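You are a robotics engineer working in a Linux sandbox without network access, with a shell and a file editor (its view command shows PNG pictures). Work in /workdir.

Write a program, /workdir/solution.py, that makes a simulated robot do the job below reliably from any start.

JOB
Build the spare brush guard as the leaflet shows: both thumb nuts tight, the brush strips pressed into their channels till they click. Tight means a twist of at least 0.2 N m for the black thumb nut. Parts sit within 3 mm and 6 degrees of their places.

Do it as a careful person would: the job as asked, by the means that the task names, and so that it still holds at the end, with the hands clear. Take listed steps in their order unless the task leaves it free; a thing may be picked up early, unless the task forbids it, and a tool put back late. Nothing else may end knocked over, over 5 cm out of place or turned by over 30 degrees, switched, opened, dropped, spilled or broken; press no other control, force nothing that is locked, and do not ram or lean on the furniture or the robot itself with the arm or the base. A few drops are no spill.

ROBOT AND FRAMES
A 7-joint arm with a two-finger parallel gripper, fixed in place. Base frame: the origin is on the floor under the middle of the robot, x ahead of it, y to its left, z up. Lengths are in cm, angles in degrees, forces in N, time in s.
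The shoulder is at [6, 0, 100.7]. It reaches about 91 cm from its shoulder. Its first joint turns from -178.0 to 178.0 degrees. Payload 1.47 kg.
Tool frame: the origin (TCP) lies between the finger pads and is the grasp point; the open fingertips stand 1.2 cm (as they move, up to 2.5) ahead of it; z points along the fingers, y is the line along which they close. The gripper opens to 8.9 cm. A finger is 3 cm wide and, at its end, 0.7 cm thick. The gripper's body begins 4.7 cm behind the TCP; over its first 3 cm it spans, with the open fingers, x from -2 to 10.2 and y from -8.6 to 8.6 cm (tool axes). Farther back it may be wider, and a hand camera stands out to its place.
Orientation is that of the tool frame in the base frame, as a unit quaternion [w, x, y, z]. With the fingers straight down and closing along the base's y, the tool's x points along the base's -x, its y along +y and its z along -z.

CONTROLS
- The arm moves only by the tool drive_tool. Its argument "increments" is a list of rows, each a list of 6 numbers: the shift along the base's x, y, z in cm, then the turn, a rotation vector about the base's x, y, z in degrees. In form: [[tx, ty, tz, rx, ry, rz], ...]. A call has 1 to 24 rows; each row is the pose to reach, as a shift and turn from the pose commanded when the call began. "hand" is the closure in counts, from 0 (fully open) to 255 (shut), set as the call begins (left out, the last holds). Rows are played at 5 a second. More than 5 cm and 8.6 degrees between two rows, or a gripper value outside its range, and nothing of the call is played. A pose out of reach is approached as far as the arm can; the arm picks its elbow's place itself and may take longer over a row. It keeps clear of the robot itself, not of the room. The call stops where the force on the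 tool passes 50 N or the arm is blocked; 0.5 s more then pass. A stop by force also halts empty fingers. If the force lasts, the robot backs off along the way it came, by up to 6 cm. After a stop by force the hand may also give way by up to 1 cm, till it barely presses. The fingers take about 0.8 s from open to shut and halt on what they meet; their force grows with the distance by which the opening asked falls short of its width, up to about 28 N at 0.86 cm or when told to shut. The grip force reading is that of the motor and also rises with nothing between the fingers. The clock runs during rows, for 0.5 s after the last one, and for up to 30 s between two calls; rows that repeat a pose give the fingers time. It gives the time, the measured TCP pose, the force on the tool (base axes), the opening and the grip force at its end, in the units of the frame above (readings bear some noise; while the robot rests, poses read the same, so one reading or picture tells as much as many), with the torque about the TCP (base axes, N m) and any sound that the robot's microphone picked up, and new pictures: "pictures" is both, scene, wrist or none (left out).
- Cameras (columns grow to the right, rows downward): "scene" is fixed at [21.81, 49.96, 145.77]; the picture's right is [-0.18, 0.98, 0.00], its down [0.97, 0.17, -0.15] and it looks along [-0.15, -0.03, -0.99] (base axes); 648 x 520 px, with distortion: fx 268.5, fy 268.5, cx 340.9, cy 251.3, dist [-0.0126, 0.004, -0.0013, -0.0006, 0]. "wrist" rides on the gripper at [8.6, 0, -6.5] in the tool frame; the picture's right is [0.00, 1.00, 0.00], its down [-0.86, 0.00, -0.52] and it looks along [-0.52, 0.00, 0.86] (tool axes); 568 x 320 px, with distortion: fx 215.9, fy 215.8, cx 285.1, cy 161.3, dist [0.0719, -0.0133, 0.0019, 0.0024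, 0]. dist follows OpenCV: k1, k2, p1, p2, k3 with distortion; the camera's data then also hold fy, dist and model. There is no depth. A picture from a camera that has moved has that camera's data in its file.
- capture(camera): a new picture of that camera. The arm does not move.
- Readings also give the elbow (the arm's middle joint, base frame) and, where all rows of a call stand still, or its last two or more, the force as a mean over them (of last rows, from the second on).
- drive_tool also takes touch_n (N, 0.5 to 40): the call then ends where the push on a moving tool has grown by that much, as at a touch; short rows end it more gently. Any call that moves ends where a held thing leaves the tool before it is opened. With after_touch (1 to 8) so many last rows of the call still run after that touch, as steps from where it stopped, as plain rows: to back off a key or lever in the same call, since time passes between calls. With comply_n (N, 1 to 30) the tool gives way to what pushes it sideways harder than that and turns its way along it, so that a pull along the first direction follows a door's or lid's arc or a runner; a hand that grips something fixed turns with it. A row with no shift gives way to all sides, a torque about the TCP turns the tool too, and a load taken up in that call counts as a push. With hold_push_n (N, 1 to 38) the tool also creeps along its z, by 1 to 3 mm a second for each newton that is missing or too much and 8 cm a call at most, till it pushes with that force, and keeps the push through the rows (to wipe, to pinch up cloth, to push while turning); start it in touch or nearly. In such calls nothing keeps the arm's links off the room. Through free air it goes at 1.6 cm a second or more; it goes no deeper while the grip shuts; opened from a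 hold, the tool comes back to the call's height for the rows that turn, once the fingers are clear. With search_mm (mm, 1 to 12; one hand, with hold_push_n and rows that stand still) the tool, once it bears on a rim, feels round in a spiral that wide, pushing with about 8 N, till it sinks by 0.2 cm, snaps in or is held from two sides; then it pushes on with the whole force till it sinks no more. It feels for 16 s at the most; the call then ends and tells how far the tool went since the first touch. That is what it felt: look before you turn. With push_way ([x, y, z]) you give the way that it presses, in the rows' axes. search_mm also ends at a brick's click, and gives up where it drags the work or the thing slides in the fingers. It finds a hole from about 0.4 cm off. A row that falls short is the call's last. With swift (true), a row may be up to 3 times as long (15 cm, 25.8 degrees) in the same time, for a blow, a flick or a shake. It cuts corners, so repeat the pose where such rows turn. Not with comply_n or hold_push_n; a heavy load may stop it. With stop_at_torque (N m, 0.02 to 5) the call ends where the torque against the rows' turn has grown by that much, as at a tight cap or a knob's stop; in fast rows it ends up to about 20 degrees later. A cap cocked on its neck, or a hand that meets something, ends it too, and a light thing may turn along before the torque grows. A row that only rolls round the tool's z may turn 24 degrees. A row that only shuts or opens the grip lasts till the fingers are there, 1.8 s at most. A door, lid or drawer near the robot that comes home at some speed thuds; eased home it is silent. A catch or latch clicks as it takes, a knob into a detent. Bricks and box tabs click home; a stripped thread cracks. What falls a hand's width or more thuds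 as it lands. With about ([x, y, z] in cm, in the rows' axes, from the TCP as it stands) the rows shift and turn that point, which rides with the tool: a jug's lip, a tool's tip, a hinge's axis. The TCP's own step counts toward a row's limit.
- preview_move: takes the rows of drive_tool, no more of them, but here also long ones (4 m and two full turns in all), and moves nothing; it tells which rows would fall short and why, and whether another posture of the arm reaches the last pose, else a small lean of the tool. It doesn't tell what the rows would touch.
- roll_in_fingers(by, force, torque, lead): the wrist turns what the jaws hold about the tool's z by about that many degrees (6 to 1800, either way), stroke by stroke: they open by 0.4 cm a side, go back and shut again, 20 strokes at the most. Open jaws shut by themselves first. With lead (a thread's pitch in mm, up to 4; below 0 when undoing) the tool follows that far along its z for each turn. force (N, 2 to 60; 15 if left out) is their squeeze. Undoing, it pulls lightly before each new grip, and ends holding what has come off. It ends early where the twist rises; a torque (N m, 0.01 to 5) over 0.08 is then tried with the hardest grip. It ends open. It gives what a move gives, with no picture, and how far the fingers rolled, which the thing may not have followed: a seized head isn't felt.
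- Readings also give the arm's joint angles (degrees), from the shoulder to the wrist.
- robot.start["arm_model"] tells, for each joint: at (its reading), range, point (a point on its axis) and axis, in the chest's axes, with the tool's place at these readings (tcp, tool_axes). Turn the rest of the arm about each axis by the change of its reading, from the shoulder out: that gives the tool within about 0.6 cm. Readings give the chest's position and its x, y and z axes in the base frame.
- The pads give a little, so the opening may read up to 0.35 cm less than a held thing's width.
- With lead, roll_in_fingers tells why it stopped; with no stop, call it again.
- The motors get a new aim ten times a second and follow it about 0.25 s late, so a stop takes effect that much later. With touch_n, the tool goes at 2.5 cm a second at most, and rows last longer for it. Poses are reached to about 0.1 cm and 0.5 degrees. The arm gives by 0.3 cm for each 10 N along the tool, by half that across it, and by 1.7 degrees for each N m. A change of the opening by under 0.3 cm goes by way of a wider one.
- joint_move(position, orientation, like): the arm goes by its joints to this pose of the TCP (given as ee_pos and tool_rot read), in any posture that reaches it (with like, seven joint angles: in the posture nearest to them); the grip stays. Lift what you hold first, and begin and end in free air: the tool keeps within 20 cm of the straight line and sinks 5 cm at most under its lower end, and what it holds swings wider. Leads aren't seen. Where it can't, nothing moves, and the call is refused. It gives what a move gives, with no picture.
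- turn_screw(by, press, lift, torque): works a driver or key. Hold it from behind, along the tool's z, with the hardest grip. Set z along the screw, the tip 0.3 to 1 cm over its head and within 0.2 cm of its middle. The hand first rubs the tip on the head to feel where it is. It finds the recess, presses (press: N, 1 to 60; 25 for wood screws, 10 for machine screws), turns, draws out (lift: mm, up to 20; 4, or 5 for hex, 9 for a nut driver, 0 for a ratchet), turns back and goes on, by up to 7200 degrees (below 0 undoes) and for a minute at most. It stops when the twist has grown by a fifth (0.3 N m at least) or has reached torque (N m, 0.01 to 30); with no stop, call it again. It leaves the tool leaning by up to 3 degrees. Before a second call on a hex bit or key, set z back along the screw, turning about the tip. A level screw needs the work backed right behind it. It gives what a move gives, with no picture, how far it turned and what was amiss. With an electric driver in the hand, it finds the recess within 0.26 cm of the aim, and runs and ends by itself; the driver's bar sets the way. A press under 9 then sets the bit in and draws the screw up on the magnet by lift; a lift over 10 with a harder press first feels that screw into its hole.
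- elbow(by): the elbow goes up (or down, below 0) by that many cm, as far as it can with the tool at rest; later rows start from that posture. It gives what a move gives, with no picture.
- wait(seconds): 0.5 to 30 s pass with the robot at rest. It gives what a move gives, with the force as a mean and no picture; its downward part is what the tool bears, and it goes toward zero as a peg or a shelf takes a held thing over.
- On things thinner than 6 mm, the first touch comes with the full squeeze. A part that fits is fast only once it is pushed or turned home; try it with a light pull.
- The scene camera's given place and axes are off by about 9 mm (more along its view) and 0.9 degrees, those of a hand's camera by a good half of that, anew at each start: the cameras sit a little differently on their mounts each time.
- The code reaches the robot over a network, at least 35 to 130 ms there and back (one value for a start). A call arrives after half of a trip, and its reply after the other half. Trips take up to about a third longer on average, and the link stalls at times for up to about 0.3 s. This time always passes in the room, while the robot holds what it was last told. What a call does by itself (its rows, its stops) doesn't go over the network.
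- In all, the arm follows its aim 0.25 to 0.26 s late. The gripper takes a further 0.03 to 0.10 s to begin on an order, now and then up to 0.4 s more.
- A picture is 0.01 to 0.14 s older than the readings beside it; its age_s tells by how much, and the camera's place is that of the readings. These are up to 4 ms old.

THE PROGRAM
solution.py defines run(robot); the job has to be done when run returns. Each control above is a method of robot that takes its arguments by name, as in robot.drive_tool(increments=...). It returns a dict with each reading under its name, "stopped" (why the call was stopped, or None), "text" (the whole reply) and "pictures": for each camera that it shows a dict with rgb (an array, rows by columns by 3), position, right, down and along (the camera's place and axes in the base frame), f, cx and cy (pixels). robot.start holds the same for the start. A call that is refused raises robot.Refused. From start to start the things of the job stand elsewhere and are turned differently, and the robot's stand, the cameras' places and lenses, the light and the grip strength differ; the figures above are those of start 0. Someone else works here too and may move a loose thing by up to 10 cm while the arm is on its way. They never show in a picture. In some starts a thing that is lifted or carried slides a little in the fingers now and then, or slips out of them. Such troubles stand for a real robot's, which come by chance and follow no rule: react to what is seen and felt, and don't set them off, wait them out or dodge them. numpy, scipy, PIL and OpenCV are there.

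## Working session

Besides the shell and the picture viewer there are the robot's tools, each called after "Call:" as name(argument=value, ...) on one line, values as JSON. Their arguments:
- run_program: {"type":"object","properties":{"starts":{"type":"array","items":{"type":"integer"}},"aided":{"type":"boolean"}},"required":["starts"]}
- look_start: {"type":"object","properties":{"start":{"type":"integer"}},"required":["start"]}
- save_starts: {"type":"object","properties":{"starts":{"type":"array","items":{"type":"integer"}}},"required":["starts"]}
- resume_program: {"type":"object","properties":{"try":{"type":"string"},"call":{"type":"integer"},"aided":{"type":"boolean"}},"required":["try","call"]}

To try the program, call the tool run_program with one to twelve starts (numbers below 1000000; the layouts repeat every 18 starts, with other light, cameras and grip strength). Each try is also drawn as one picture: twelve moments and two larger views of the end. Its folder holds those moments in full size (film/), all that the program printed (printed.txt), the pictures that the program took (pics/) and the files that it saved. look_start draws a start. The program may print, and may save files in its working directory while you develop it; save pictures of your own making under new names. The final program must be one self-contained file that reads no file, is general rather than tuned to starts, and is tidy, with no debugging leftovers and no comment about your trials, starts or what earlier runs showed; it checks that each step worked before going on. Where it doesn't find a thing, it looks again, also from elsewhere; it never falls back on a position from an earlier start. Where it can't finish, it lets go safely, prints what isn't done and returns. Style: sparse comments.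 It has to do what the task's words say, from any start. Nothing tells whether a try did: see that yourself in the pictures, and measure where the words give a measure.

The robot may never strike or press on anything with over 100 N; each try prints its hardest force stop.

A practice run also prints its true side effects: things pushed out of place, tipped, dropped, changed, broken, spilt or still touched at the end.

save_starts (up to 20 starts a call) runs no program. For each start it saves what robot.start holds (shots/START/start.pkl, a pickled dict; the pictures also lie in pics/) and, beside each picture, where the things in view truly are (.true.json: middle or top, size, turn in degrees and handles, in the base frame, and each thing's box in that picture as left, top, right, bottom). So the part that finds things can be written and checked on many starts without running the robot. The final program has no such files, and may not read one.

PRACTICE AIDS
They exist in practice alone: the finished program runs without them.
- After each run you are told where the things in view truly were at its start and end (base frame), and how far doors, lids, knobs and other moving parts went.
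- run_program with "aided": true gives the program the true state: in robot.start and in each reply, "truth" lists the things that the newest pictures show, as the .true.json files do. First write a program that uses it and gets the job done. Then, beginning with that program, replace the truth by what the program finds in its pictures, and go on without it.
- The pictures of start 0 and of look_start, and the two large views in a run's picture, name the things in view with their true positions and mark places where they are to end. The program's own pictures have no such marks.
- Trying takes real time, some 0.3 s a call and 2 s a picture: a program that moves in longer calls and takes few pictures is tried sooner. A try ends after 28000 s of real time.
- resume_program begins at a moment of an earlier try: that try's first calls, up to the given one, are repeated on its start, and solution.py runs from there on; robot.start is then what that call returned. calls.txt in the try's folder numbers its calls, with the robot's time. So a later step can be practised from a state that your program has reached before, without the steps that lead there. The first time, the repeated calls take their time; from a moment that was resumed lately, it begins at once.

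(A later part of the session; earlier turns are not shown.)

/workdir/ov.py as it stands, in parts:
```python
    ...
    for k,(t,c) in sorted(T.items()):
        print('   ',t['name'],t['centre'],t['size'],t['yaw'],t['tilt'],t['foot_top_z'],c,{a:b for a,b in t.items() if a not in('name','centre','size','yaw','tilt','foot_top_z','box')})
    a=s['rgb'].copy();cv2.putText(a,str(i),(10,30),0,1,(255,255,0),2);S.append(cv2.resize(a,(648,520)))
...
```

```bash
cd /workdir; sed -i "s/t\['size'\],t\['yaw'\],t\['tilt'\],t\['foot_top_z'\]/t.get('size'),t.get('yaw'),t.get('tilt'),t.get('foot_top_z')/" ov.py; python3 ov.py | tail -n +30
```

```text
== 2 [45.37, 9.2, 103.81] [0.0, 0.0, 1.0, 0.0] [94.2, -40.8, -60.5, 117.9, -34.7, 85.9, -136.2] [0.0, 0.01, 100.7] cam [  5.47  49.8  145.86] [ 0.3731 -0.1532 -0.9151] 274.7 (520, 648, 3) 215.9 (320, 568, 3)
    black thumb nut [23.0, 45.5, 74.8] [2.5, 2.5, 1.7] -101.0 0 [74.0, 75.7] sw {}
    black thumb nut [29.8, 41.0, 74.8] [2.5, 2.5, 1.7] 160.0 0 [74.0, 75.7] sw {}
    brush board [48.8, 30.3, 74.6] [22.0, 21.0, 1.2] -38.0 0 [74.0, 75.2] sw {}
    brush carrier [16.2, 68.6, 74.7] [16.4, 10.8, 1.4] 124.0 0 [74.0, 75.4] sw {}
    catch pan [2.3, 63.7, 74.8] [5.6, 8.8, 1.6] 140.0 0 [74.0, 75.6] sw {}
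    connector [58.3, -3.2, 74.8] [4.6, 1.8, 1.7] -57.0 0 [74.0, 75.7] sw {}
    guard foot plate [32.4, 52.3, 76.6] [18.0, 12.0, 5.2] -45.0 0 [74.0, 79.2] sw {}
    long brush strip [50.4, 38.9, 77.9] [1.2, 9.2, 6.7] -128.0 0 [74.6, 81.3] sw {}
    moulded knob [66.5, 4.3, 74.8] [3.2, 3.2, 1.6] -5.0 0 [74.0, 75.6] sw {}
    sample box left front ear [62.8, -14.0, 74.1] None None None None sw {'handles': [[62.0, -16.0, 74.1]], 'moves': 'turns', 'axis': [-0.71, 0.71, 0.0], 'pivot': [64.6, -12.1, 74.1], 'now': -0.0, 'shut_open': [90.0, 0.0]}
    short brush strip [45.9, 35.6, 77.9] [6.0, 1.2, 6.7] -38.0 0 [74.6, 81.3] sw {}
    short brush strip [54.6, 28.9, 77.9] [6.0, 1.2, 6.7] -38.0 0 [74.6, 81.3] sw {}
    spacer sleeve [13.7, 52.6, 75.0] [1.8, 1.8, 2.0] 89.0 0 [74.0, 76.0] sw {}
    spacer sleeve [42.4, 39.7, 75.6] [1.8, 1.8, 2.0] 36.0 0 [74.6, 76.6] sw {}
    spacer sleeve [46.6, 49.3, 75.0] [1.8, 1.8, 2.0] -116.0 0 [74.0, 76.0] sw {}
    spacer sleeve [62.1, 32.9, 75.6] [1.8, 1.8, 2.0] 166.0 0 [74.6, 76.6] sw {}
== 3 [43.21, 31.38, 105.42] [0.0, 0.0, 1.0, 0.0] [38.0, 1.4, 2.1, 101.0, -0.1, 77.6, -139.8] [0.0, 0.0, 100.69] cam [  5.55  50.13 145.89] [ 0.4271  0.1011 -0.8986] 340.6 (520, 648, 3) 215.9 (320, 568, 3)
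    black thumb nut [20.7, 33.5, 74.8] [2.5, 2.5, 1.7] 0.0 0 [74.0, 75.7] sw {}
    black thumb nut [43.2, 10.0, 74.8] [2.5, 2.5, 1.7] 127.0 0 [74.0, 75.7] sw {}
    brush board [49.5, 25.3, 74.6] [22.0, 21.0, 1.2] -46.0 0 [74.0, 75.2] sw {}
    brush carrier [14.2, 63.7, 74.7] [16.4, 10.8, 1.4] -40.0 0 [74.0, 75.4] sw {}
    catch pan [9.0, 49.9, 74.8] [5.6, 8.8, 1.6] -74.0 0 [74.0, 75.6] sw {}
    guard foot plate [27.2, 46.5, 76.6] [18.0, 12.0, 5.2] -122.0 0 [74.0, 79.2] sw {}
    guard leaflet [46.4, 56.2, 88.7] [42.0, 12.1, 29.5] -47.0 0 [74.0, 103.5] sw {}
    long brush strip [52.3, 33.6, 77.9] [1.2, 9.2, 6.7] -136.0 0 [74.6, 81.3] sw {}
    short brush strip [47.4, 31.0, 77.9] [6.0, 1.2, 6.7] -46.0 0 [74.6, 81.3] sw {}
    short brush strip [55.1, 23.1, 77.9] [6.0, 1.2, 6.7] -46.0 0 [74.6, 81.3] sw {}
    spacer sleeve [33.5, 29.5, 75.0] [1.8, 1.8, 2.0] -90.0 0 [74.0, 76.0] sw {}
    spacer sleeve [38.9, 26.3, 75.6] [1.8, 1.8, 2.0] 109.0 0 [74.6, 76.6] sw {}
    spacer sleeve [45.6, 16.2, 75.6] [1.8, 1.8, 2.0] -142.0 0 [74.6, 76.6] sw {}
    spacer sleeve [59.1, 33.4, 74.9] [1.8, 1.8, 2.0] -49.0 90 [73.8, 76.0] sw {}
== 4 [37.92, 9.93, 108.37] [0.0, 0.0, 1.0, 0.0] [67.1, -36.6, -35.0, 123.1, -20.0, 88.4, -141.6] [0.02, 0.0, 100.71] cam [  5.51  49.63 145.92] [ 0.3971 -0.2897 -0.8708] 287.8 (520, 648, 3) 215.9 (320, 568, 3)
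    black thumb nut [41.2, 14.6, 75.4] [2.5, 2.5, 1.7] -148.0 0 [74.6, 76.3] sw {}
    black thumb nut [58.0, 30.2, 74.8] [2.5, 2.5, 1.7] 118.0 0 [74.0, 75.7] sw {}
    brush board [49.5, 19.9, 74.6] [22.0, 21.0, 1.2] -43.0 0 [74.0, 75.2] sw {}
    brush carrier [23.3, 56.9, 74.7] [16.4, 10.8, 1.4] 130.0 0 [74.0, 75.4] sw {}
    catch pan [9.7, 52.3, 74.8] [5.6, 8.8, 1.6] -57.0 0 [74.0, 75.6] sw {}
    guard foot plate [39.8, 38.1, 76.6] [18.0, 12.0, 5.2] -140.0 0 [74.0, 79.2] sw {}
    long brush strip [51.9, 28.3, 77.9] [1.2, 9.2, 6.7] -133.0 0 [74.6, 81.3] sw {}
    short brush strip [47.2, 25.5, 77.9] [6.0, 1.2, 6.7] -43.0 0 [74.6, 81.3] sw {}
    short brush strip [55.2, 17.9, 77.9] [6.0, 1.2, 6.7] -43.0 0 [74.6, 81.3] sw {}
    spacer sleeve [21.8, 35.5, 75.0] [1.8, 1.8, 2.0] 54.0 0 [74.0, 76.0] sw {}
    spacer sleeve [23.0, 41.5, 75.0] [1.8, 1.8, 2.0] 112.0 0 [74.0, 76.0] sw {}
    spacer sleeve [27.4, 28.3, 75.0] [1.8, 1.8, 2.0] -3.0 0 [74.0, 76.0] sw {}
    spacer sleeve [54.7, 7.1, 74.9] [1.8, 1.8, 2.0] -137.0 90 [73.8, 76.0] sw {}
== 5 [19.71, 40.67, 106.54] [0.0, 0.0, 1.0, 0.0] [71.0, -9.8, 0.3, 111.3, 0.0, 78.5, -108.7] [0.02, 0.0, 100.7] cam [ 40.44 -63.85 130.67] [ 0.3476  0.8939 -0.2831] 332.4 (520, 648, 3) 215.9 (320, 568, 3)
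    black thumb nut [31.0, 42.6, 74.8] [2.5, 2.5, 1.7] 46.0 0 [74.0, 75.7] sw {}
    black thumb nut [37.0, 29.2, 74.8] [2.5, 2.5, 1.7] 117.0 0 [74.0, 75.7] sw {}
    brush carrier [23.6, 68.3, 74.7] [16.4, 10.8, 1.4] 32.0 0 [74.0, 75.4] sw {}
    catch pan [23.1, 46.0, 74.8] [5.6, 8.8, 1.6] -45.0 0 [74.0, 75.6] sw {}
    guard foot plate [37.9, 55.2, 76.6] [18.0, 12.0, 5.2] -63.0 0 [74.0, 79.2] sw {}
    long brush strip [59.2, 35.9, 77.9] [1.2, 9.2, 6.7] -135.0 0 [74.6, 81.3] sw {}
    short brush strip [54.4, 33.2, 77.9] [6.0, 1.2, 6.7] -45.0 0 [74.6, 81.3] sw {}
    short brush strip [62.2, 25.5, 77.9] [6.0, 1.2, 6.7] -45.0 0 [74.6, 81.3] sw {}
    spacer sleeve [47.0, 38.2, 75.0] [1.8, 1.8, 2.0] 137.0 0 [74.0, 76.0] sw {}
    spacer sleeve [50.5, 48.4, 75.0] [1.8, 1.8, 2.0] 112.0 0 [74.0, 76.0] sw {}
    spacer sleeve [63.4, 16.1, 75.0] [1.8, 1.8, 2.0] -110.0 0 [74.0, 76.0] sw {}
    spacer sleeve [71.8, 35.9, 75.0] [1.8, 1.8, 2.0] -132.0 0 [74.0, 76.0] sw {}
== 6 [49.34, 3.24, 101.85] [0.0, 0.0, 1.0, -0.001] [90.0, -34.9, -68.9, 115.5, -32.8, 80.4, -148.7] [-0.02, 0.0, 100.69] cam [ 39.87 -48.84 130.52] [-0.1022  0.911  -0.3996] 331.9 (520, 648, 3) 215.9 (320, 568, 3)
    black thumb nut [31.5, 13.5, 75.3] [2.5, 2.5, 1.7] -134.0 90 [73.9, 76.6] sw {}
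    black thumb nut [72.5, 16.9, 74.8] [2.5, 2.5, 1.7] 1.0 0 [74.0, 75.7] sw {}
    brush board [48.1, 12.2, 74.6] [22.0, 21.0, 1.2] -45.0 0 [74.0, 75.2] sw {}
    brush carrier [15.9, 52.7, 74.7] [16.4, 10.8, 1.4] 119.0 0 [74.0, 75.4] sw {}
    catch pan [12.2, 36.8, 74.8] [5.6, 8.8, 1.6] 141.0 0 [74.0, 75.6] sw {}
    connector [61.9, -20.8, 74.8] [4.6, 1.8, 1.7] -57.0 0 [74.0, 75.7] sw {}
    guard foot plate [33.8, 35.7, 76.6] [18.0, 12.0, 5.2] 61.0 0 [74.0, 79.2] sw {}
    long brush strip [50.7, 20.6, 77.9] [1.2, 9.2, 6.7] -135.0 0 [74.6, 81.3] sw {}
    moulded knob [70.0, -13.4, 74.8] [3.2, 3.2, 1.6] -5.0 0 [74.0, 75.6] sw {}
    short brush strip [46.0, 17.9, 77.9] [6.0, 1.2, 6.7] -45.0 0 [74.6, 81.3] sw {}
    short brush strip [53.8, 10.2, 77.9] [6.0, 1.2, 6.7] -45.0 0 [74.6, 81.3] sw {}
    spacer sleeve [19.7, 30.1, 75.0] [1.8, 1.8, 2.0] -91.0 0 [74.0, 76.0] sw {}
    spacer sleeve [42.4, 27.1, 75.0] [1.8, 1.8, 2.0] -130.0 0 [74.0, 76.0] sw {}
    spacer sleeve [52.6, -2.1, 75.0] [1.8, 1.8, 2.0] -75.0 0 [74.0, 76.0] sw {}
    spacer sleeve [63.6, 16.6, 75.0] [1.8, 1.8, 2.0] -90.0 0 [74.0, 76.0] sw {}
== 7 [18.01, 41.5, 100.02] [0.0, 0.0, 1.0, 0.0] [72.4, -8.3, 1.4, 120.5, 0.2, 67.8, -106.4] [-0.01, -0.01, 100.7] cam [ 39.74  49.54 129.87] [-0.2065 -0.3637 -0.9084] 307.9 (520, 648, 3) 215.9 (320, 568, 3)
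    black thumb nut [25.5, 35.5, 74.8] [2.5, 2.5, 1.7] 70.0 0 [74.0, 75.7] sw {}
    black thumb nut [71.0, 25.4, 74.8] [2.5, 2.5, 1.7] 30.0 0 [74.0, 75.7] sw {}
    brush carrier [21.4, 60.3, 74.7] [16.4, 10.8, 1.4] -54.0 0 [74.0, 75.4] sw {}
    catch pan [15.0, 48.4, 74.8] [5.6, 8.8, 1.6] 39.0 0 [74.0, 75.6] sw {}
    guard foot plate [35.3, 40.6, 76.6] [18.0, 12.0, 5.2] -43.0 0 [74.0, 79.2] sw {}
    guard leaflet [46.9, 55.2, 88.7] [42.0, 12.1, 29.5] -45.0 0 [74.0, 103.5] sw {}
    long brush strip [52.2, 28.9, 77.9] [1.2, 9.2, 6.7] -135.0 0 [74.6, 81.3] sw {}
    short brush strip [47.4, 26.2, 77.9] [6.0, 1.2, 6.7] -45.0 0 [74.6, 81.3] sw {}
    short brush strip [55.2, 18.4, 77.9] [6.0, 1.2, 6.7] -45.0 0 [74.6, 81.3] sw {}
    spacer sleeve [28.6, 27.7, 75.0] [1.8, 1.8, 2.0] -124.0 0 [74.0, 76.0] sw {}
    spacer sleeve [34.9, 27.3, 75.0] [1.8, 1.8, 2.0] -157.0 0 [74.0, 76.0] sw {}
    spacer sleeve [48.4, 40.8, 75.0] [1.8, 1.8, 2.0] -61.0 0 [74.0, 76.0] sw {}
    spacer sleeve [51.3, 9.2, 75.6] [1.8, 1.8, 2.0] 19.0 0 [74.6, 76.6] sw {}
== 8 [43.32, 31.23, 102.95] [0.0, 0.0, 1.0, 0.0] [37.8, 1.5, 2.1, 104.9, -0.1, 73.6, -140.0] [-0.01, 0.0, 100.7] cam [  5.99 -49.19 130.93] [ 0.7743  0.6279 -0.0787] 261.3 (520, 648, 3) 215.9 (320, 568, 3)
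    black thumb nut [58.5, 32.8, 74.8] [2.5, 2.5, 1.7] 88.0 0 [74.0, 75.7] sw {}
    black thumb nut [72.7, 25.8, 74.8] [2.5, 2.5, 1.7] 19.0 0 [74.0, 75.7] sw {}
    brush board [60.1, 17.0, 74.6] [22.0, 21.0, 1.2] -45.0 0 [74.0, 75.2] sw {}
    brush carrier [32.9, 53.2, 74.7] [16.4, 10.8, 1.4] -45.0 0 [74.0, 75.4] sw {}
    catch pan [26.5, 39.1, 74.8] [5.6, 8.8, 1.6] 139.0 0 [74.0, 75.6] sw {}
    guard foot plate [45.1, 35.0, 76.6] [18.0, 12.0, 5.2] 43.0 0 [74.0, 79.2] sw {}
    guard leaflet [55.7, 54.6, 88.7] [42.0, 12.1, 29.5] -46.0 0 [74.0, 103.5] sw {}
    long brush strip [62.8, 25.3, 77.9] [1.2, 9.2, 6.7] -135.0 0 [74.6, 81.3] sw {}
    short brush strip [58.0, 22.6, 77.9] [6.0, 1.2, 6.7] -45.0 0 [74.6, 81.3] sw {}
    short brush strip [65.8, 14.8, 77.9] [6.0, 1.2, 6.7] -45.0 0 [74.6, 81.3] sw {}
    spacer sleeve [47.2, 10.4, 75.0] [1.8, 1.8, 2.0] 119.0 0 [74.0, 76.0] sw {}
    spacer sleeve [52.0, 23.8, 75.6] [1.8, 1.8, 2.0] -50.0 0 [74.6, 76.6] sw {}
    spacer sleeve [52.9, 7.2, 75.0] [1.8, 1.8, 2.0] -109.0 0 [74.0, 76.0] sw {}
    spacer sleeve [57.3, 11.6, 75.6] [1.8, 1.8, 2.0] -39.0 0 [74.6, 76.6] sw {}
== 9 [45.73, 7.16, 105.3] [0.0, 0.0, 1.0, 0.0] [91.7, -40.8, -59.5, 115.7, -34.3, 88.2, -139.2] [-0.0, 0.0, 100.69] cam [ 39.99  49.64 145.8 ] [-0.0023 -0.2815 -0.9596] 243.9 (520, 648, 3) 215.9 (320, 568, 3)
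    black thumb nut [38.4, 33.3, 74.8] [2.5, 2.5, 1.7] -91.0 0 [74.0, 75.7] sw {}
    black thumb nut [61.8, 20.1, 75.4] [2.5, 2.5, 1.7] -66.0 0 [74.6, 76.3] sw {}
    brush board [56.6, 27.6, 74.6] [22.0, 21.0, 1.2] -45.0 0 [74.0, 75.2] sw {}
    brush carrier [28.3, 65.9, 74.7] [16.4, 10.8, 1.4] -47.0 0 [74.0, 75.4] sw {}
    catch pan [24.5, 48.9, 74.8] [5.6, 8.8, 1.6] 135.0 0 [74.0, 75.6] sw {}
    connector [68.9, -6.7, 74.8] [4.6, 1.8, 1.7] -57.0 0 [74.0, 75.7] sw {}
    guard foot plate [45.7, 48.5, 76.6] [18.0, 12.0, 5.2] -52.0 0 [74.0, 79.2] sw {}
    long brush strip [59.2, 35.9, 77.9] [1.2, 9.2, 6.7] -135.0 0 [74.6, 81.3] sw {}
    moulded knob [77.1, 0.7, 74.8] [3.2, 3.2, 1.6] -5.0 0 [74.0, 75.6] sw {}
    short brush strip [54.4, 33.2, 77.9] [6.0, 1.2, 6.7] -45.0 0 [74.6, 81.3] sw {}
    short brush strip [62.2, 25.5, 77.9] [6.0, 1.2, 6.7] -45.0 0 [74.6, 81.3] sw {}
    spacer sleeve [28.8, 39.0, 75.0] [1.8, 1.8, 2.0] 166.0 0 [74.0, 76.0] sw {}
    spacer sleeve [38.3, 40.7, 75.0] [1.8, 1.8, 2.0] 26.0 0 [74.0, 76.0] sw {}
    spacer sleeve [59.3, 15.0, 75.6] [1.8, 1.8, 2.0] -9.0 0 [74.6, 76.6] sw {}
    spacer sleeve [72.9, 31.5, 75.0] [1.8, 1.8, 2.0] 155.0 0 [74.0, 76.0] sw {}
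== 10 [5.37, 51.84, 106.82] [0.0, 0.0, 1.0, 0.0] [90.6, 7.9, 0.2, 90.8, 0.0, 81.3, -89.3] [0.01, -0.01, 100.7] cam [ 39.82 -49.12 146.12] [-0.1381  0.6885 -0.7119] 287.1 (520, 648, 3) 215.9 (320, 568, 3)
    black thumb nut [33.1, 25.0, 74.8] [2.5, 2.5, 1.7] 138.0 0 [74.0, 75.7] sw {}
    black thumb nut [38.5, 21.7, 74.8] [2.5, 2.5, 1.7] 162.0 0 [74.0, 75.7] sw {}
    brush carrier [19.9, 65.7, 74.7] [16.4, 10.8, 1.4] -99.0 0 [74.0, 75.4] sw {}
    catch pan [8.8, 54.2, 74.8] [5.6, 8.8, 1.6] 83.0 0 [74.0, 75.6] sw {}
    guard foot plate [32.2, 49.9, 76.6] [18.0, 12.0, 5.2] 54.0 0 [74.0, 79.2] sw {}
    long brush strip [48.6, 39.5, 77.9] [1.2, 9.2, 6.7] -135.0 0 [74.6, 81.3] sw {}
    short brush strip [43.8, 36.8, 77.9] [6.0, 1.2, 6.7] -45.0 0 [74.6, 81.3] sw {}
    short brush strip [51.6, 29.0, 77.9] [6.0, 1.2, 6.7] -45.0 0 [74.6, 81.3] sw {}
    spacer sleeve [25.7, 33.3, 75.0] [1.8, 1.8, 2.0] 137.0 0 [74.0, 76.0] sw {}
    spacer sleeve [34.4, 29.8, 75.6] [1.8, 1.8, 2.0] -74.0 0 [74.6, 76.6] sw {}
    spacer sleeve [36.6, 39.7, 75.0] [1.8, 1.8, 2.0] 159.0 0 [74.0, 76.0] sw {}
    spacer sleeve [50.2, 22.9, 75.6] [1.8, 1.8, 2.0] 0.0 0 [74.6, 76.6] sw {}
== 11 [41.99, 33.02, 106.59] [0.0, 0.0, 1.0, 0.0] [40.7, 1.7, 1.9, 98.6, -0.1, 79.6, -137.4] [-0.0, -0.02, 100.7] cam [  5.83  50.26 130.1 ] [ 0.6485  0.2029 -0.7337] 289.1 (520, 648, 3) 215.9 (320, 568, 3)
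    black thumb nut [64.6, 44.4, 74.8] [2.5, 2.5, 1.7] 55.0 0 [74.0, 75.7] sw {}
    black thumb nut [69.2, 14.1, 74.8] [2.5, 2.5, 1.7] 128.0 0 [74.0, 75.7] sw {}
    brush board [63.6, 27.6, 74.6] [22.0, 21.0, 1.2] -45.0 0 [74.0, 75.2] sw {}
    brush carrier [32.3, 65.8, 74.7] [16.4, 10.8, 1.4] 124.0 0 [74.0, 75.4] sw {}
    catch pan [20.8, 61.5, 74.8] [5.6, 8.8, 1.6] 46.0 0 [74.0, 75.6] sw {}
    guard foot plate [42.2, 43.1, 76.6] [18.0, 12.0, 5.2] -173.0 0 [74.0, 79.2] sw {}
    guard leaflet [61.0, 62.9, 88.7] [42.0, 12.1, 29.5] -45.0 0 [74.0, 103.5] sw {}
    long brush strip [66.3, 35.9, 77.9] [1.2, 9.2, 6.7] -135.0 0 [74.6, 81.3] sw {}
    short brush strip [61.5, 33.2, 77.9] [6.0, 1.2, 6.7] -45.0 0 [74.6, 81.3] sw {}
    short brush strip [69.3, 25.5, 77.9] [6.0, 1.2, 6.7] -45.0 0 [74.6, 81.3] sw {}
    spacer sleeve [49.3, 22.9, 75.0] [1.8, 1.8, 2.0] 60.0 0 [74.0, 76.0] sw {}
    spacer sleeve [50.9, 32.3, 75.0] [1.8, 1.8, 2.0] 143.0 0 [74.0, 76.0] sw {}
    spacer sleeve [53.2, 52.2, 75.0] [1.8, 1.8, 2.0] -152.0 0 [74.0, 76.0] sw {}
    spacer sleeve [66.5, 19.1, 75.6] [1.8, 1.8, 2.0] -127.0 0 [74.6, 76.6] sw {}
== 12 [17.05, 36.28, 98.59] [0.0, 0.0, 1.0, 0.0] [73.8, -18.1, -0.7, 132.2, -0.2, 65.9, -106.7] [-0.01, -0.0, 100.69] cam [ 39.66  64.42 129.95] [-0.2653 -0.4557 -0.8497] 299.9 (520, 648, 3) 215.9 (320, 568, 3)
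    black thumb nut [50.7, 51.0, 74.8] [2.5, 2.5, 1.7] -58.0 0 [74.0, 75.7] sw {}
    black thumb nut [53.4, 16.3, 75.4] [2.5, 2.5, 1.7] 138.0 3 [74.5, 76.4] sw {}
    brush board [53.0, 31.1, 74.6] [22.0, 21.0, 1.2] -45.0 0 [74.0, 75.2] sw {}
    brush carrier [17.6, 73.5, 74.7] [16.4, 10.8, 1.4] -136.0 0 [74.0, 75.4] sw {}
    catch pan [24.9, 59.8, 74.8] [5.6, 8.8, 1.6] -105.0 0 [74.0, 75.6] sw {}
    guard foot plate [37.4, 53.3, 76.6] [18.0, 12.0, 5.2] -132.0 0 [74.0, 79.2] sw {}
    long brush strip [55.7, 39.5, 77.9] [1.2, 9.2, 6.7] -135.0 0 [74.6, 81.3] sw {}
    short brush strip [50.9, 36.8, 77.9] [6.0, 1.2, 6.7] -45.0 0 [74.6, 81.3] sw {}
    short brush strip [58.7, 29.0, 77.9] [6.0, 1.2, 6.7] -45.0 0 [74.6, 81.3] sw {}
    spacer sleeve [43.5, 26.9, 75.6] [1.8, 1.8, 2.0] 80.0 0 [74.6, 76.6] sw {}
    spacer sleeve [45.2, 43.8, 75.0] [1.8, 1.8, 2.0] -20.0 0 [74.0, 76.0] sw {}
    spacer sleeve [45.7, 19.3, 75.0] [1.8, 1.8, 2.0] 17.0 0 [74.0, 76.0] sw {}
    spacer sleeve [64.4, 31.8, 75.6] [1.8, 1.8, 2.0] -90.0 0 [74.6, 76.6] sw {}
== 13 [43.18, 9.74, 105.99] [0.0, 0.0, 1.0, 0.0] [88.4, -39.1, -53.7, 118.4, -30.6, 87.6, -136.8] [0.02, 0.0, 100.72] cam [  5.68  64.69 146.  ] [ 0.5356 -0.2428 -0.8088] 297.6 (520, 648, 3) 215.9 (320, 568, 3)
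    black thumb nut [32.1, 50.4, 74.8] [2.5, 2.5, 1.7] -180.0 0 [74.0, 75.7] sw {}
    black thumb nut [36.6, 16.2, 75.4] [2.5, 2.5, 1.7] 111.0 0 [74.6, 76.3] sw {}
    brush board [48.1, 18.4, 74.6] [22.0, 21.0, 1.2] -41.0 0 [74.0, 75.2] sw {}
    brush carrier [16.7, 54.7, 74.7] [16.4, 10.8, 1.4] 136.0 0 [74.0, 75.4] sw {}
    catch pan [6.7, 45.9, 74.8] [5.6, 8.8, 1.6] 55.0 0 [74.0, 75.6] sw {}
    connector [58.3, -17.3, 74.8] [4.6, 1.8, 1.7] -57.0 0 [74.0, 75.7] sw {}
    guard foot plate [32.1, 32.4, 76.6] [18.0, 12.0, 5.2] -144.0 0 [74.0, 79.2] sw {}
    long brush strip [50.2, 26.9, 77.9] [1.2, 9.2, 6.7] -131.0 0 [74.6, 81.3] sw {}
    moulded knob [66.5, -9.9, 74.8] [3.2, 3.2, 1.6] -5.0 0 [74.0, 75.6] sw {}
    short brush strip [45.6, 23.9, 77.9] [6.0, 1.2, 6.7] -41.0 0 [74.6, 81.3] sw {}
    short brush strip [53.8, 16.6, 77.9] [6.0, 1.2, 6.7] -41.0 0 [74.6, 81.3] sw {}
    spacer sleeve [14.0, 34.0, 75.0] [1.8, 1.8, 2.0] -46.0 0 [74.0, 76.0] sw {}
    spacer sleeve [18.6, 34.7, 75.0] [1.8, 1.8, 2.0] 170.0 0 [74.0, 76.0] sw {}
    spacer sleeve [33.8, 12.6, 75.0] [1.8, 1.8, 2.0] -151.0 0 [74.0, 76.0] sw {}
    spacer sleeve [42.9, 3.7, 75.0] [1.8, 1.8, 2.0] 147.0 0 [74.0, 76.0] sw {}
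== 14 [20.12, 35.82, 99.31] [0.0, 0.0, 1.0, 0.0] [69.5, -17.2, -0.9, 130.2, -0.3, 67.0, -111.3] [0.0, -0.01, 100.7] cam [  5.49  64.5  129.97] [ 0.3863 -0.3961 -0.833 ] 280.5 (520, 648, 3) 215.9 (320, 568, 3)
    black thumb nut [36.2, 31.4, 74.8] [2.5, 2.5, 1.7] -21.0 0 [74.0, 75.7] sw {}
    black thumb nut [44.5, 24.2, 75.4] [2.5, 2.5, 1.7] 155.0 0 [74.6, 76.3] sw {}
    brush board [52.1, 21.6, 74.6] [22.0, 21.0, 1.2] -44.0 0 [74.0, 75.2] sw {}
    brush carrier [26.9, 60.2, 74.7] [16.4, 10.8, 1.4] -56.0 0 [74.0, 75.4] sw {}
    catch pan [13.2, 51.8, 74.8] [5.6, 8.8, 1.6] 73.0 0 [74.0, 75.6] sw {}
    guard foot plate [42.1, 46.2, 76.6] [18.0, 12.0, 5.2] -52.0 0 [74.0, 79.2] sw {}
    guard leaflet [52.6, 58.3, 88.7] [42.0, 12.1, 29.5] -45.0 0 [74.0, 103.5] sw {}
    long brush strip [54.7, 30.0, 77.9] [1.2, 9.2, 6.7] -134.0 0 [74.6, 81.3] sw {}
    short brush strip [49.9, 27.2, 77.9] [6.0, 1.2, 6.7] -44.0 0 [74.6, 81.3] sw {}
    short brush strip [57.8, 19.6, 77.9] [6.0, 1.2, 6.7] -44.0 0 [74.6, 81.3] sw {}
    spacer sleeve [26.0, 41.9, 75.0] [1.8, 1.8, 2.0] -77.0 0 [74.0, 76.0] sw {}
    spacer sleeve [30.7, 34.6, 75.0] [1.8, 1.8, 2.0] 64.0 0 [74.0, 76.0] sw {}
    spacer sleeve [56.1, 15.4, 75.6] [1.8, 1.8, 2.0] -165.0 0 [74.6, 76.6] sw {}
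    spacer sleeve [63.0, 33.5, 75.0] [1.8, 1.8, 2.0] -141.0 0 [74.0, 76.0] sw {}
== 15 [20.78, 43.39, 103.75] [0.0, 0.0, 1.0, 0.0] [68.2, -4.1, 2.9, 109.9, 0.2, 74.2, -109.0] [-0.02, 0.0, 100.72] cam [ 39.82  64.61 129.83] [-0.1379 -0.3127 -0.9398] 230.9 (520, 648, 3) 215.9 (320, 568, 3)
    black thumb nut [35.1, 32.0, 74.8] [2.5, 2.5, 1.7] -50.0 0 [74.0, 75.7] sw {}
    black thumb nut [75.0, 33.5, 74.8] [2.5, 2.5, 1.7] -124.0 0 [74.0, 75.7] sw {}
    brush carrier [27.2, 62.7, 74.7] [16.4, 10.8, 1.4] -55.0 0 [74.0, 75.4] sw {}
    catch pan [30.8, 42.8, 74.8] [5.6, 8.8, 1.6] -155.0 0 [74.0, 75.6] sw {}
    guard foot plate [45.7, 49.2, 76.6] [18.0, 12.0, 5.2] -53.0 0 [74.0, 79.2] sw {}
    guard leaflet [59.1, 58.7, 88.7] [42.0, 12.1, 29.5] -46.0 0 [74.0, 103.5] sw {}
    long brush strip [59.6, 34.9, 77.9] [1.2, 9.2, 6.7] -134.0 0 [74.6, 81.3] sw {}
    short brush strip [54.9, 32.1, 77.9] [6.0, 1.2, 6.7] -44.0 0 [74.6, 81.3] sw {}
    short brush strip [62.8, 24.5, 77.9] [6.0, 1.2, 6.7] -44.0 0 [74.6, 81.3] sw {}
    spacer sleeve [41.4, 34.4, 75.0] [1.8, 1.8, 2.0] -138.0 0 [74.0, 76.0] sw {}
    spacer sleeve [43.3, 22.7, 74.9] [1.8, 1.8, 2.0] 133.0 90 [73.8, 76.0] sw {}
    spacer sleeve [60.2, 43.6, 75.0] [1.8, 1.8, 2.0] -89.0 0 [74.0, 76.0] sw {}
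    spacer sleeve [67.3, 34.6, 75.0] [1.8, 1.8, 2.0] 133.0 0 [74.0, 76.0] sw {}
== 16 [12.93, 43.79, 101.74] [0.0, 0.0, 1.0, 0.0] [78.8, -6.6, 2.1, 115.9, 0.3, 70.7, -99.2] [0.01, 0.01, 100.71] cam [ 39.7   49.76 129.81] [-0.2346 -0.1923 -0.9529] 250.0 (520, 648, 3) 215.9 (320, 568, 3)
    black thumb nut [40.0, 14.1, 75.4] [2.5, 2.5, 1.7] -82.0 0 [74.6, 76.3] sw {}
    black thumb nut [55.4, 6.7, 74.8] [2.5, 2.5, 1.7] -111.0 0 [74.0, 75.7] sw {}
    brush carrier [23.2, 55.8, 74.7] [16.4, 10.8, 1.4] -47.0 0 [74.0, 75.4] sw {}
    catch pan [9.5, 51.7, 74.8] [5.6, 8.8, 1.6] -38.0 0 [74.0, 75.6] sw {}
    guard foot plate [35.7, 35.2, 76.6] [18.0, 12.0, 5.2] -131.0 0 [74.0, 79.2] sw {}
    guard leaflet [44.8, 56.6, 88.7] [42.0, 12.1, 29.5] -44.0 0 [74.0, 103.5] sw {}
    long brush strip [50.4, 28.1, 77.9] [1.2, 9.2, 6.7] -133.0 0 [74.6, 81.3] sw {}
    short brush strip [45.7, 25.3, 77.9] [6.0, 1.2, 6.7] -43.0 0 [74.6, 81.3] sw {}
    short brush strip [53.7, 17.8, 77.9] [6.0, 1.2, 6.7] -43.0 0 [74.6, 81.3] sw {}
    spacer sleeve [19.1, 35.2, 75.0] [1.8, 1.8, 2.0] -38.0 0 [74.0, 76.0] sw {}
    spacer sleeve [48.0, 7.2, 75.6] [1.8, 1.8, 2.0] 172.0 0 [74.6, 76.6] sw {}
    spacer sleeve [58.3, 23.2, 75.6] [1.8, 1.8, 2.0] 94.0 0 [74.6, 76.6] sw {}
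    spacer sleeve [67.8, 22.3, 75.0] [1.8, 1.8, 2.0] 76.0 0 [74.0, 76.0] sw {}
== 17 [27.23, 42.96, 105.1] [0.0, 0.0, 1.0, 0.0] [61.4, -0.1, 2.3, 103.2, 0.0, 76.8, -116.3] [0.01, -0.0, 100.68] cam [ 39.73  49.65 129.83] [-0.2116 -0.2737 -0.9382] 346.3 (520, 648, 3) 215.9 (320, 568, 3)
    black thumb nut [22.7, 49.4, 74.8] [2.5, 2.5, 1.7] -55.0 0 [74.0, 75.7] sw {}
    black thumb nut [61.9, 19.6, 74.8] [2.5, 2.5, 1.7] -69.0 0 [74.0, 75.7] sw {}
    brush board [49.5, 27.6, 74.6] [22.0, 21.0, 1.2] -45.0 0 [74.0, 75.2] sw {}
    brush carrier [23.0, 66.2, 74.7] [16.4, 10.8, 1.4] -54.0 0 [74.0, 75.4] sw {}
    catch pan [7.2, 59.6, 74.8] [5.6, 8.8, 1.6] 100.0 0 [74.0, 75.6] sw {}
    guard foot plate [38.8, 48.4, 76.6] [18.0, 12.0, 5.2] -38.0 0 [74.0, 79.2] sw {}
    guard leaflet [48.0, 62.1, 88.7] [42.0, 12.1, 29.5] -45.0 0 [74.0, 103.5] sw {}
    long brush strip [52.2, 35.9, 77.9] [1.2, 9.2, 6.7] -135.0 0 [74.6, 81.3] sw {}
    short brush strip [47.4, 33.2, 77.9] [6.0, 1.2, 6.7] -45.0 0 [74.6, 81.3] sw {}
    short brush strip [55.1, 25.5, 77.9] [6.0, 1.2, 6.7] -45.0 0 [74.6, 81.3] sw {}
    spacer sleeve [25.1, 37.4, 75.0] [1.8, 1.8, 2.0] -10.0 0 [74.0, 76.0] sw {}
    spacer sleeve [36.0, 35.6, 75.0] [1.8, 1.8, 2.0] -173.0 0 [74.0, 76.0] sw {}
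    spacer sleeve [46.1, 27.2, 75.6] [1.8, 1.8, 2.0] 34.0 0 [74.6, 76.6] sw {}
    spacer sleeve [55.0, 42.9, 75.0] [1.8, 1.8, 2.0] -49.0 0 [74.0, 76.0] sw {}
```

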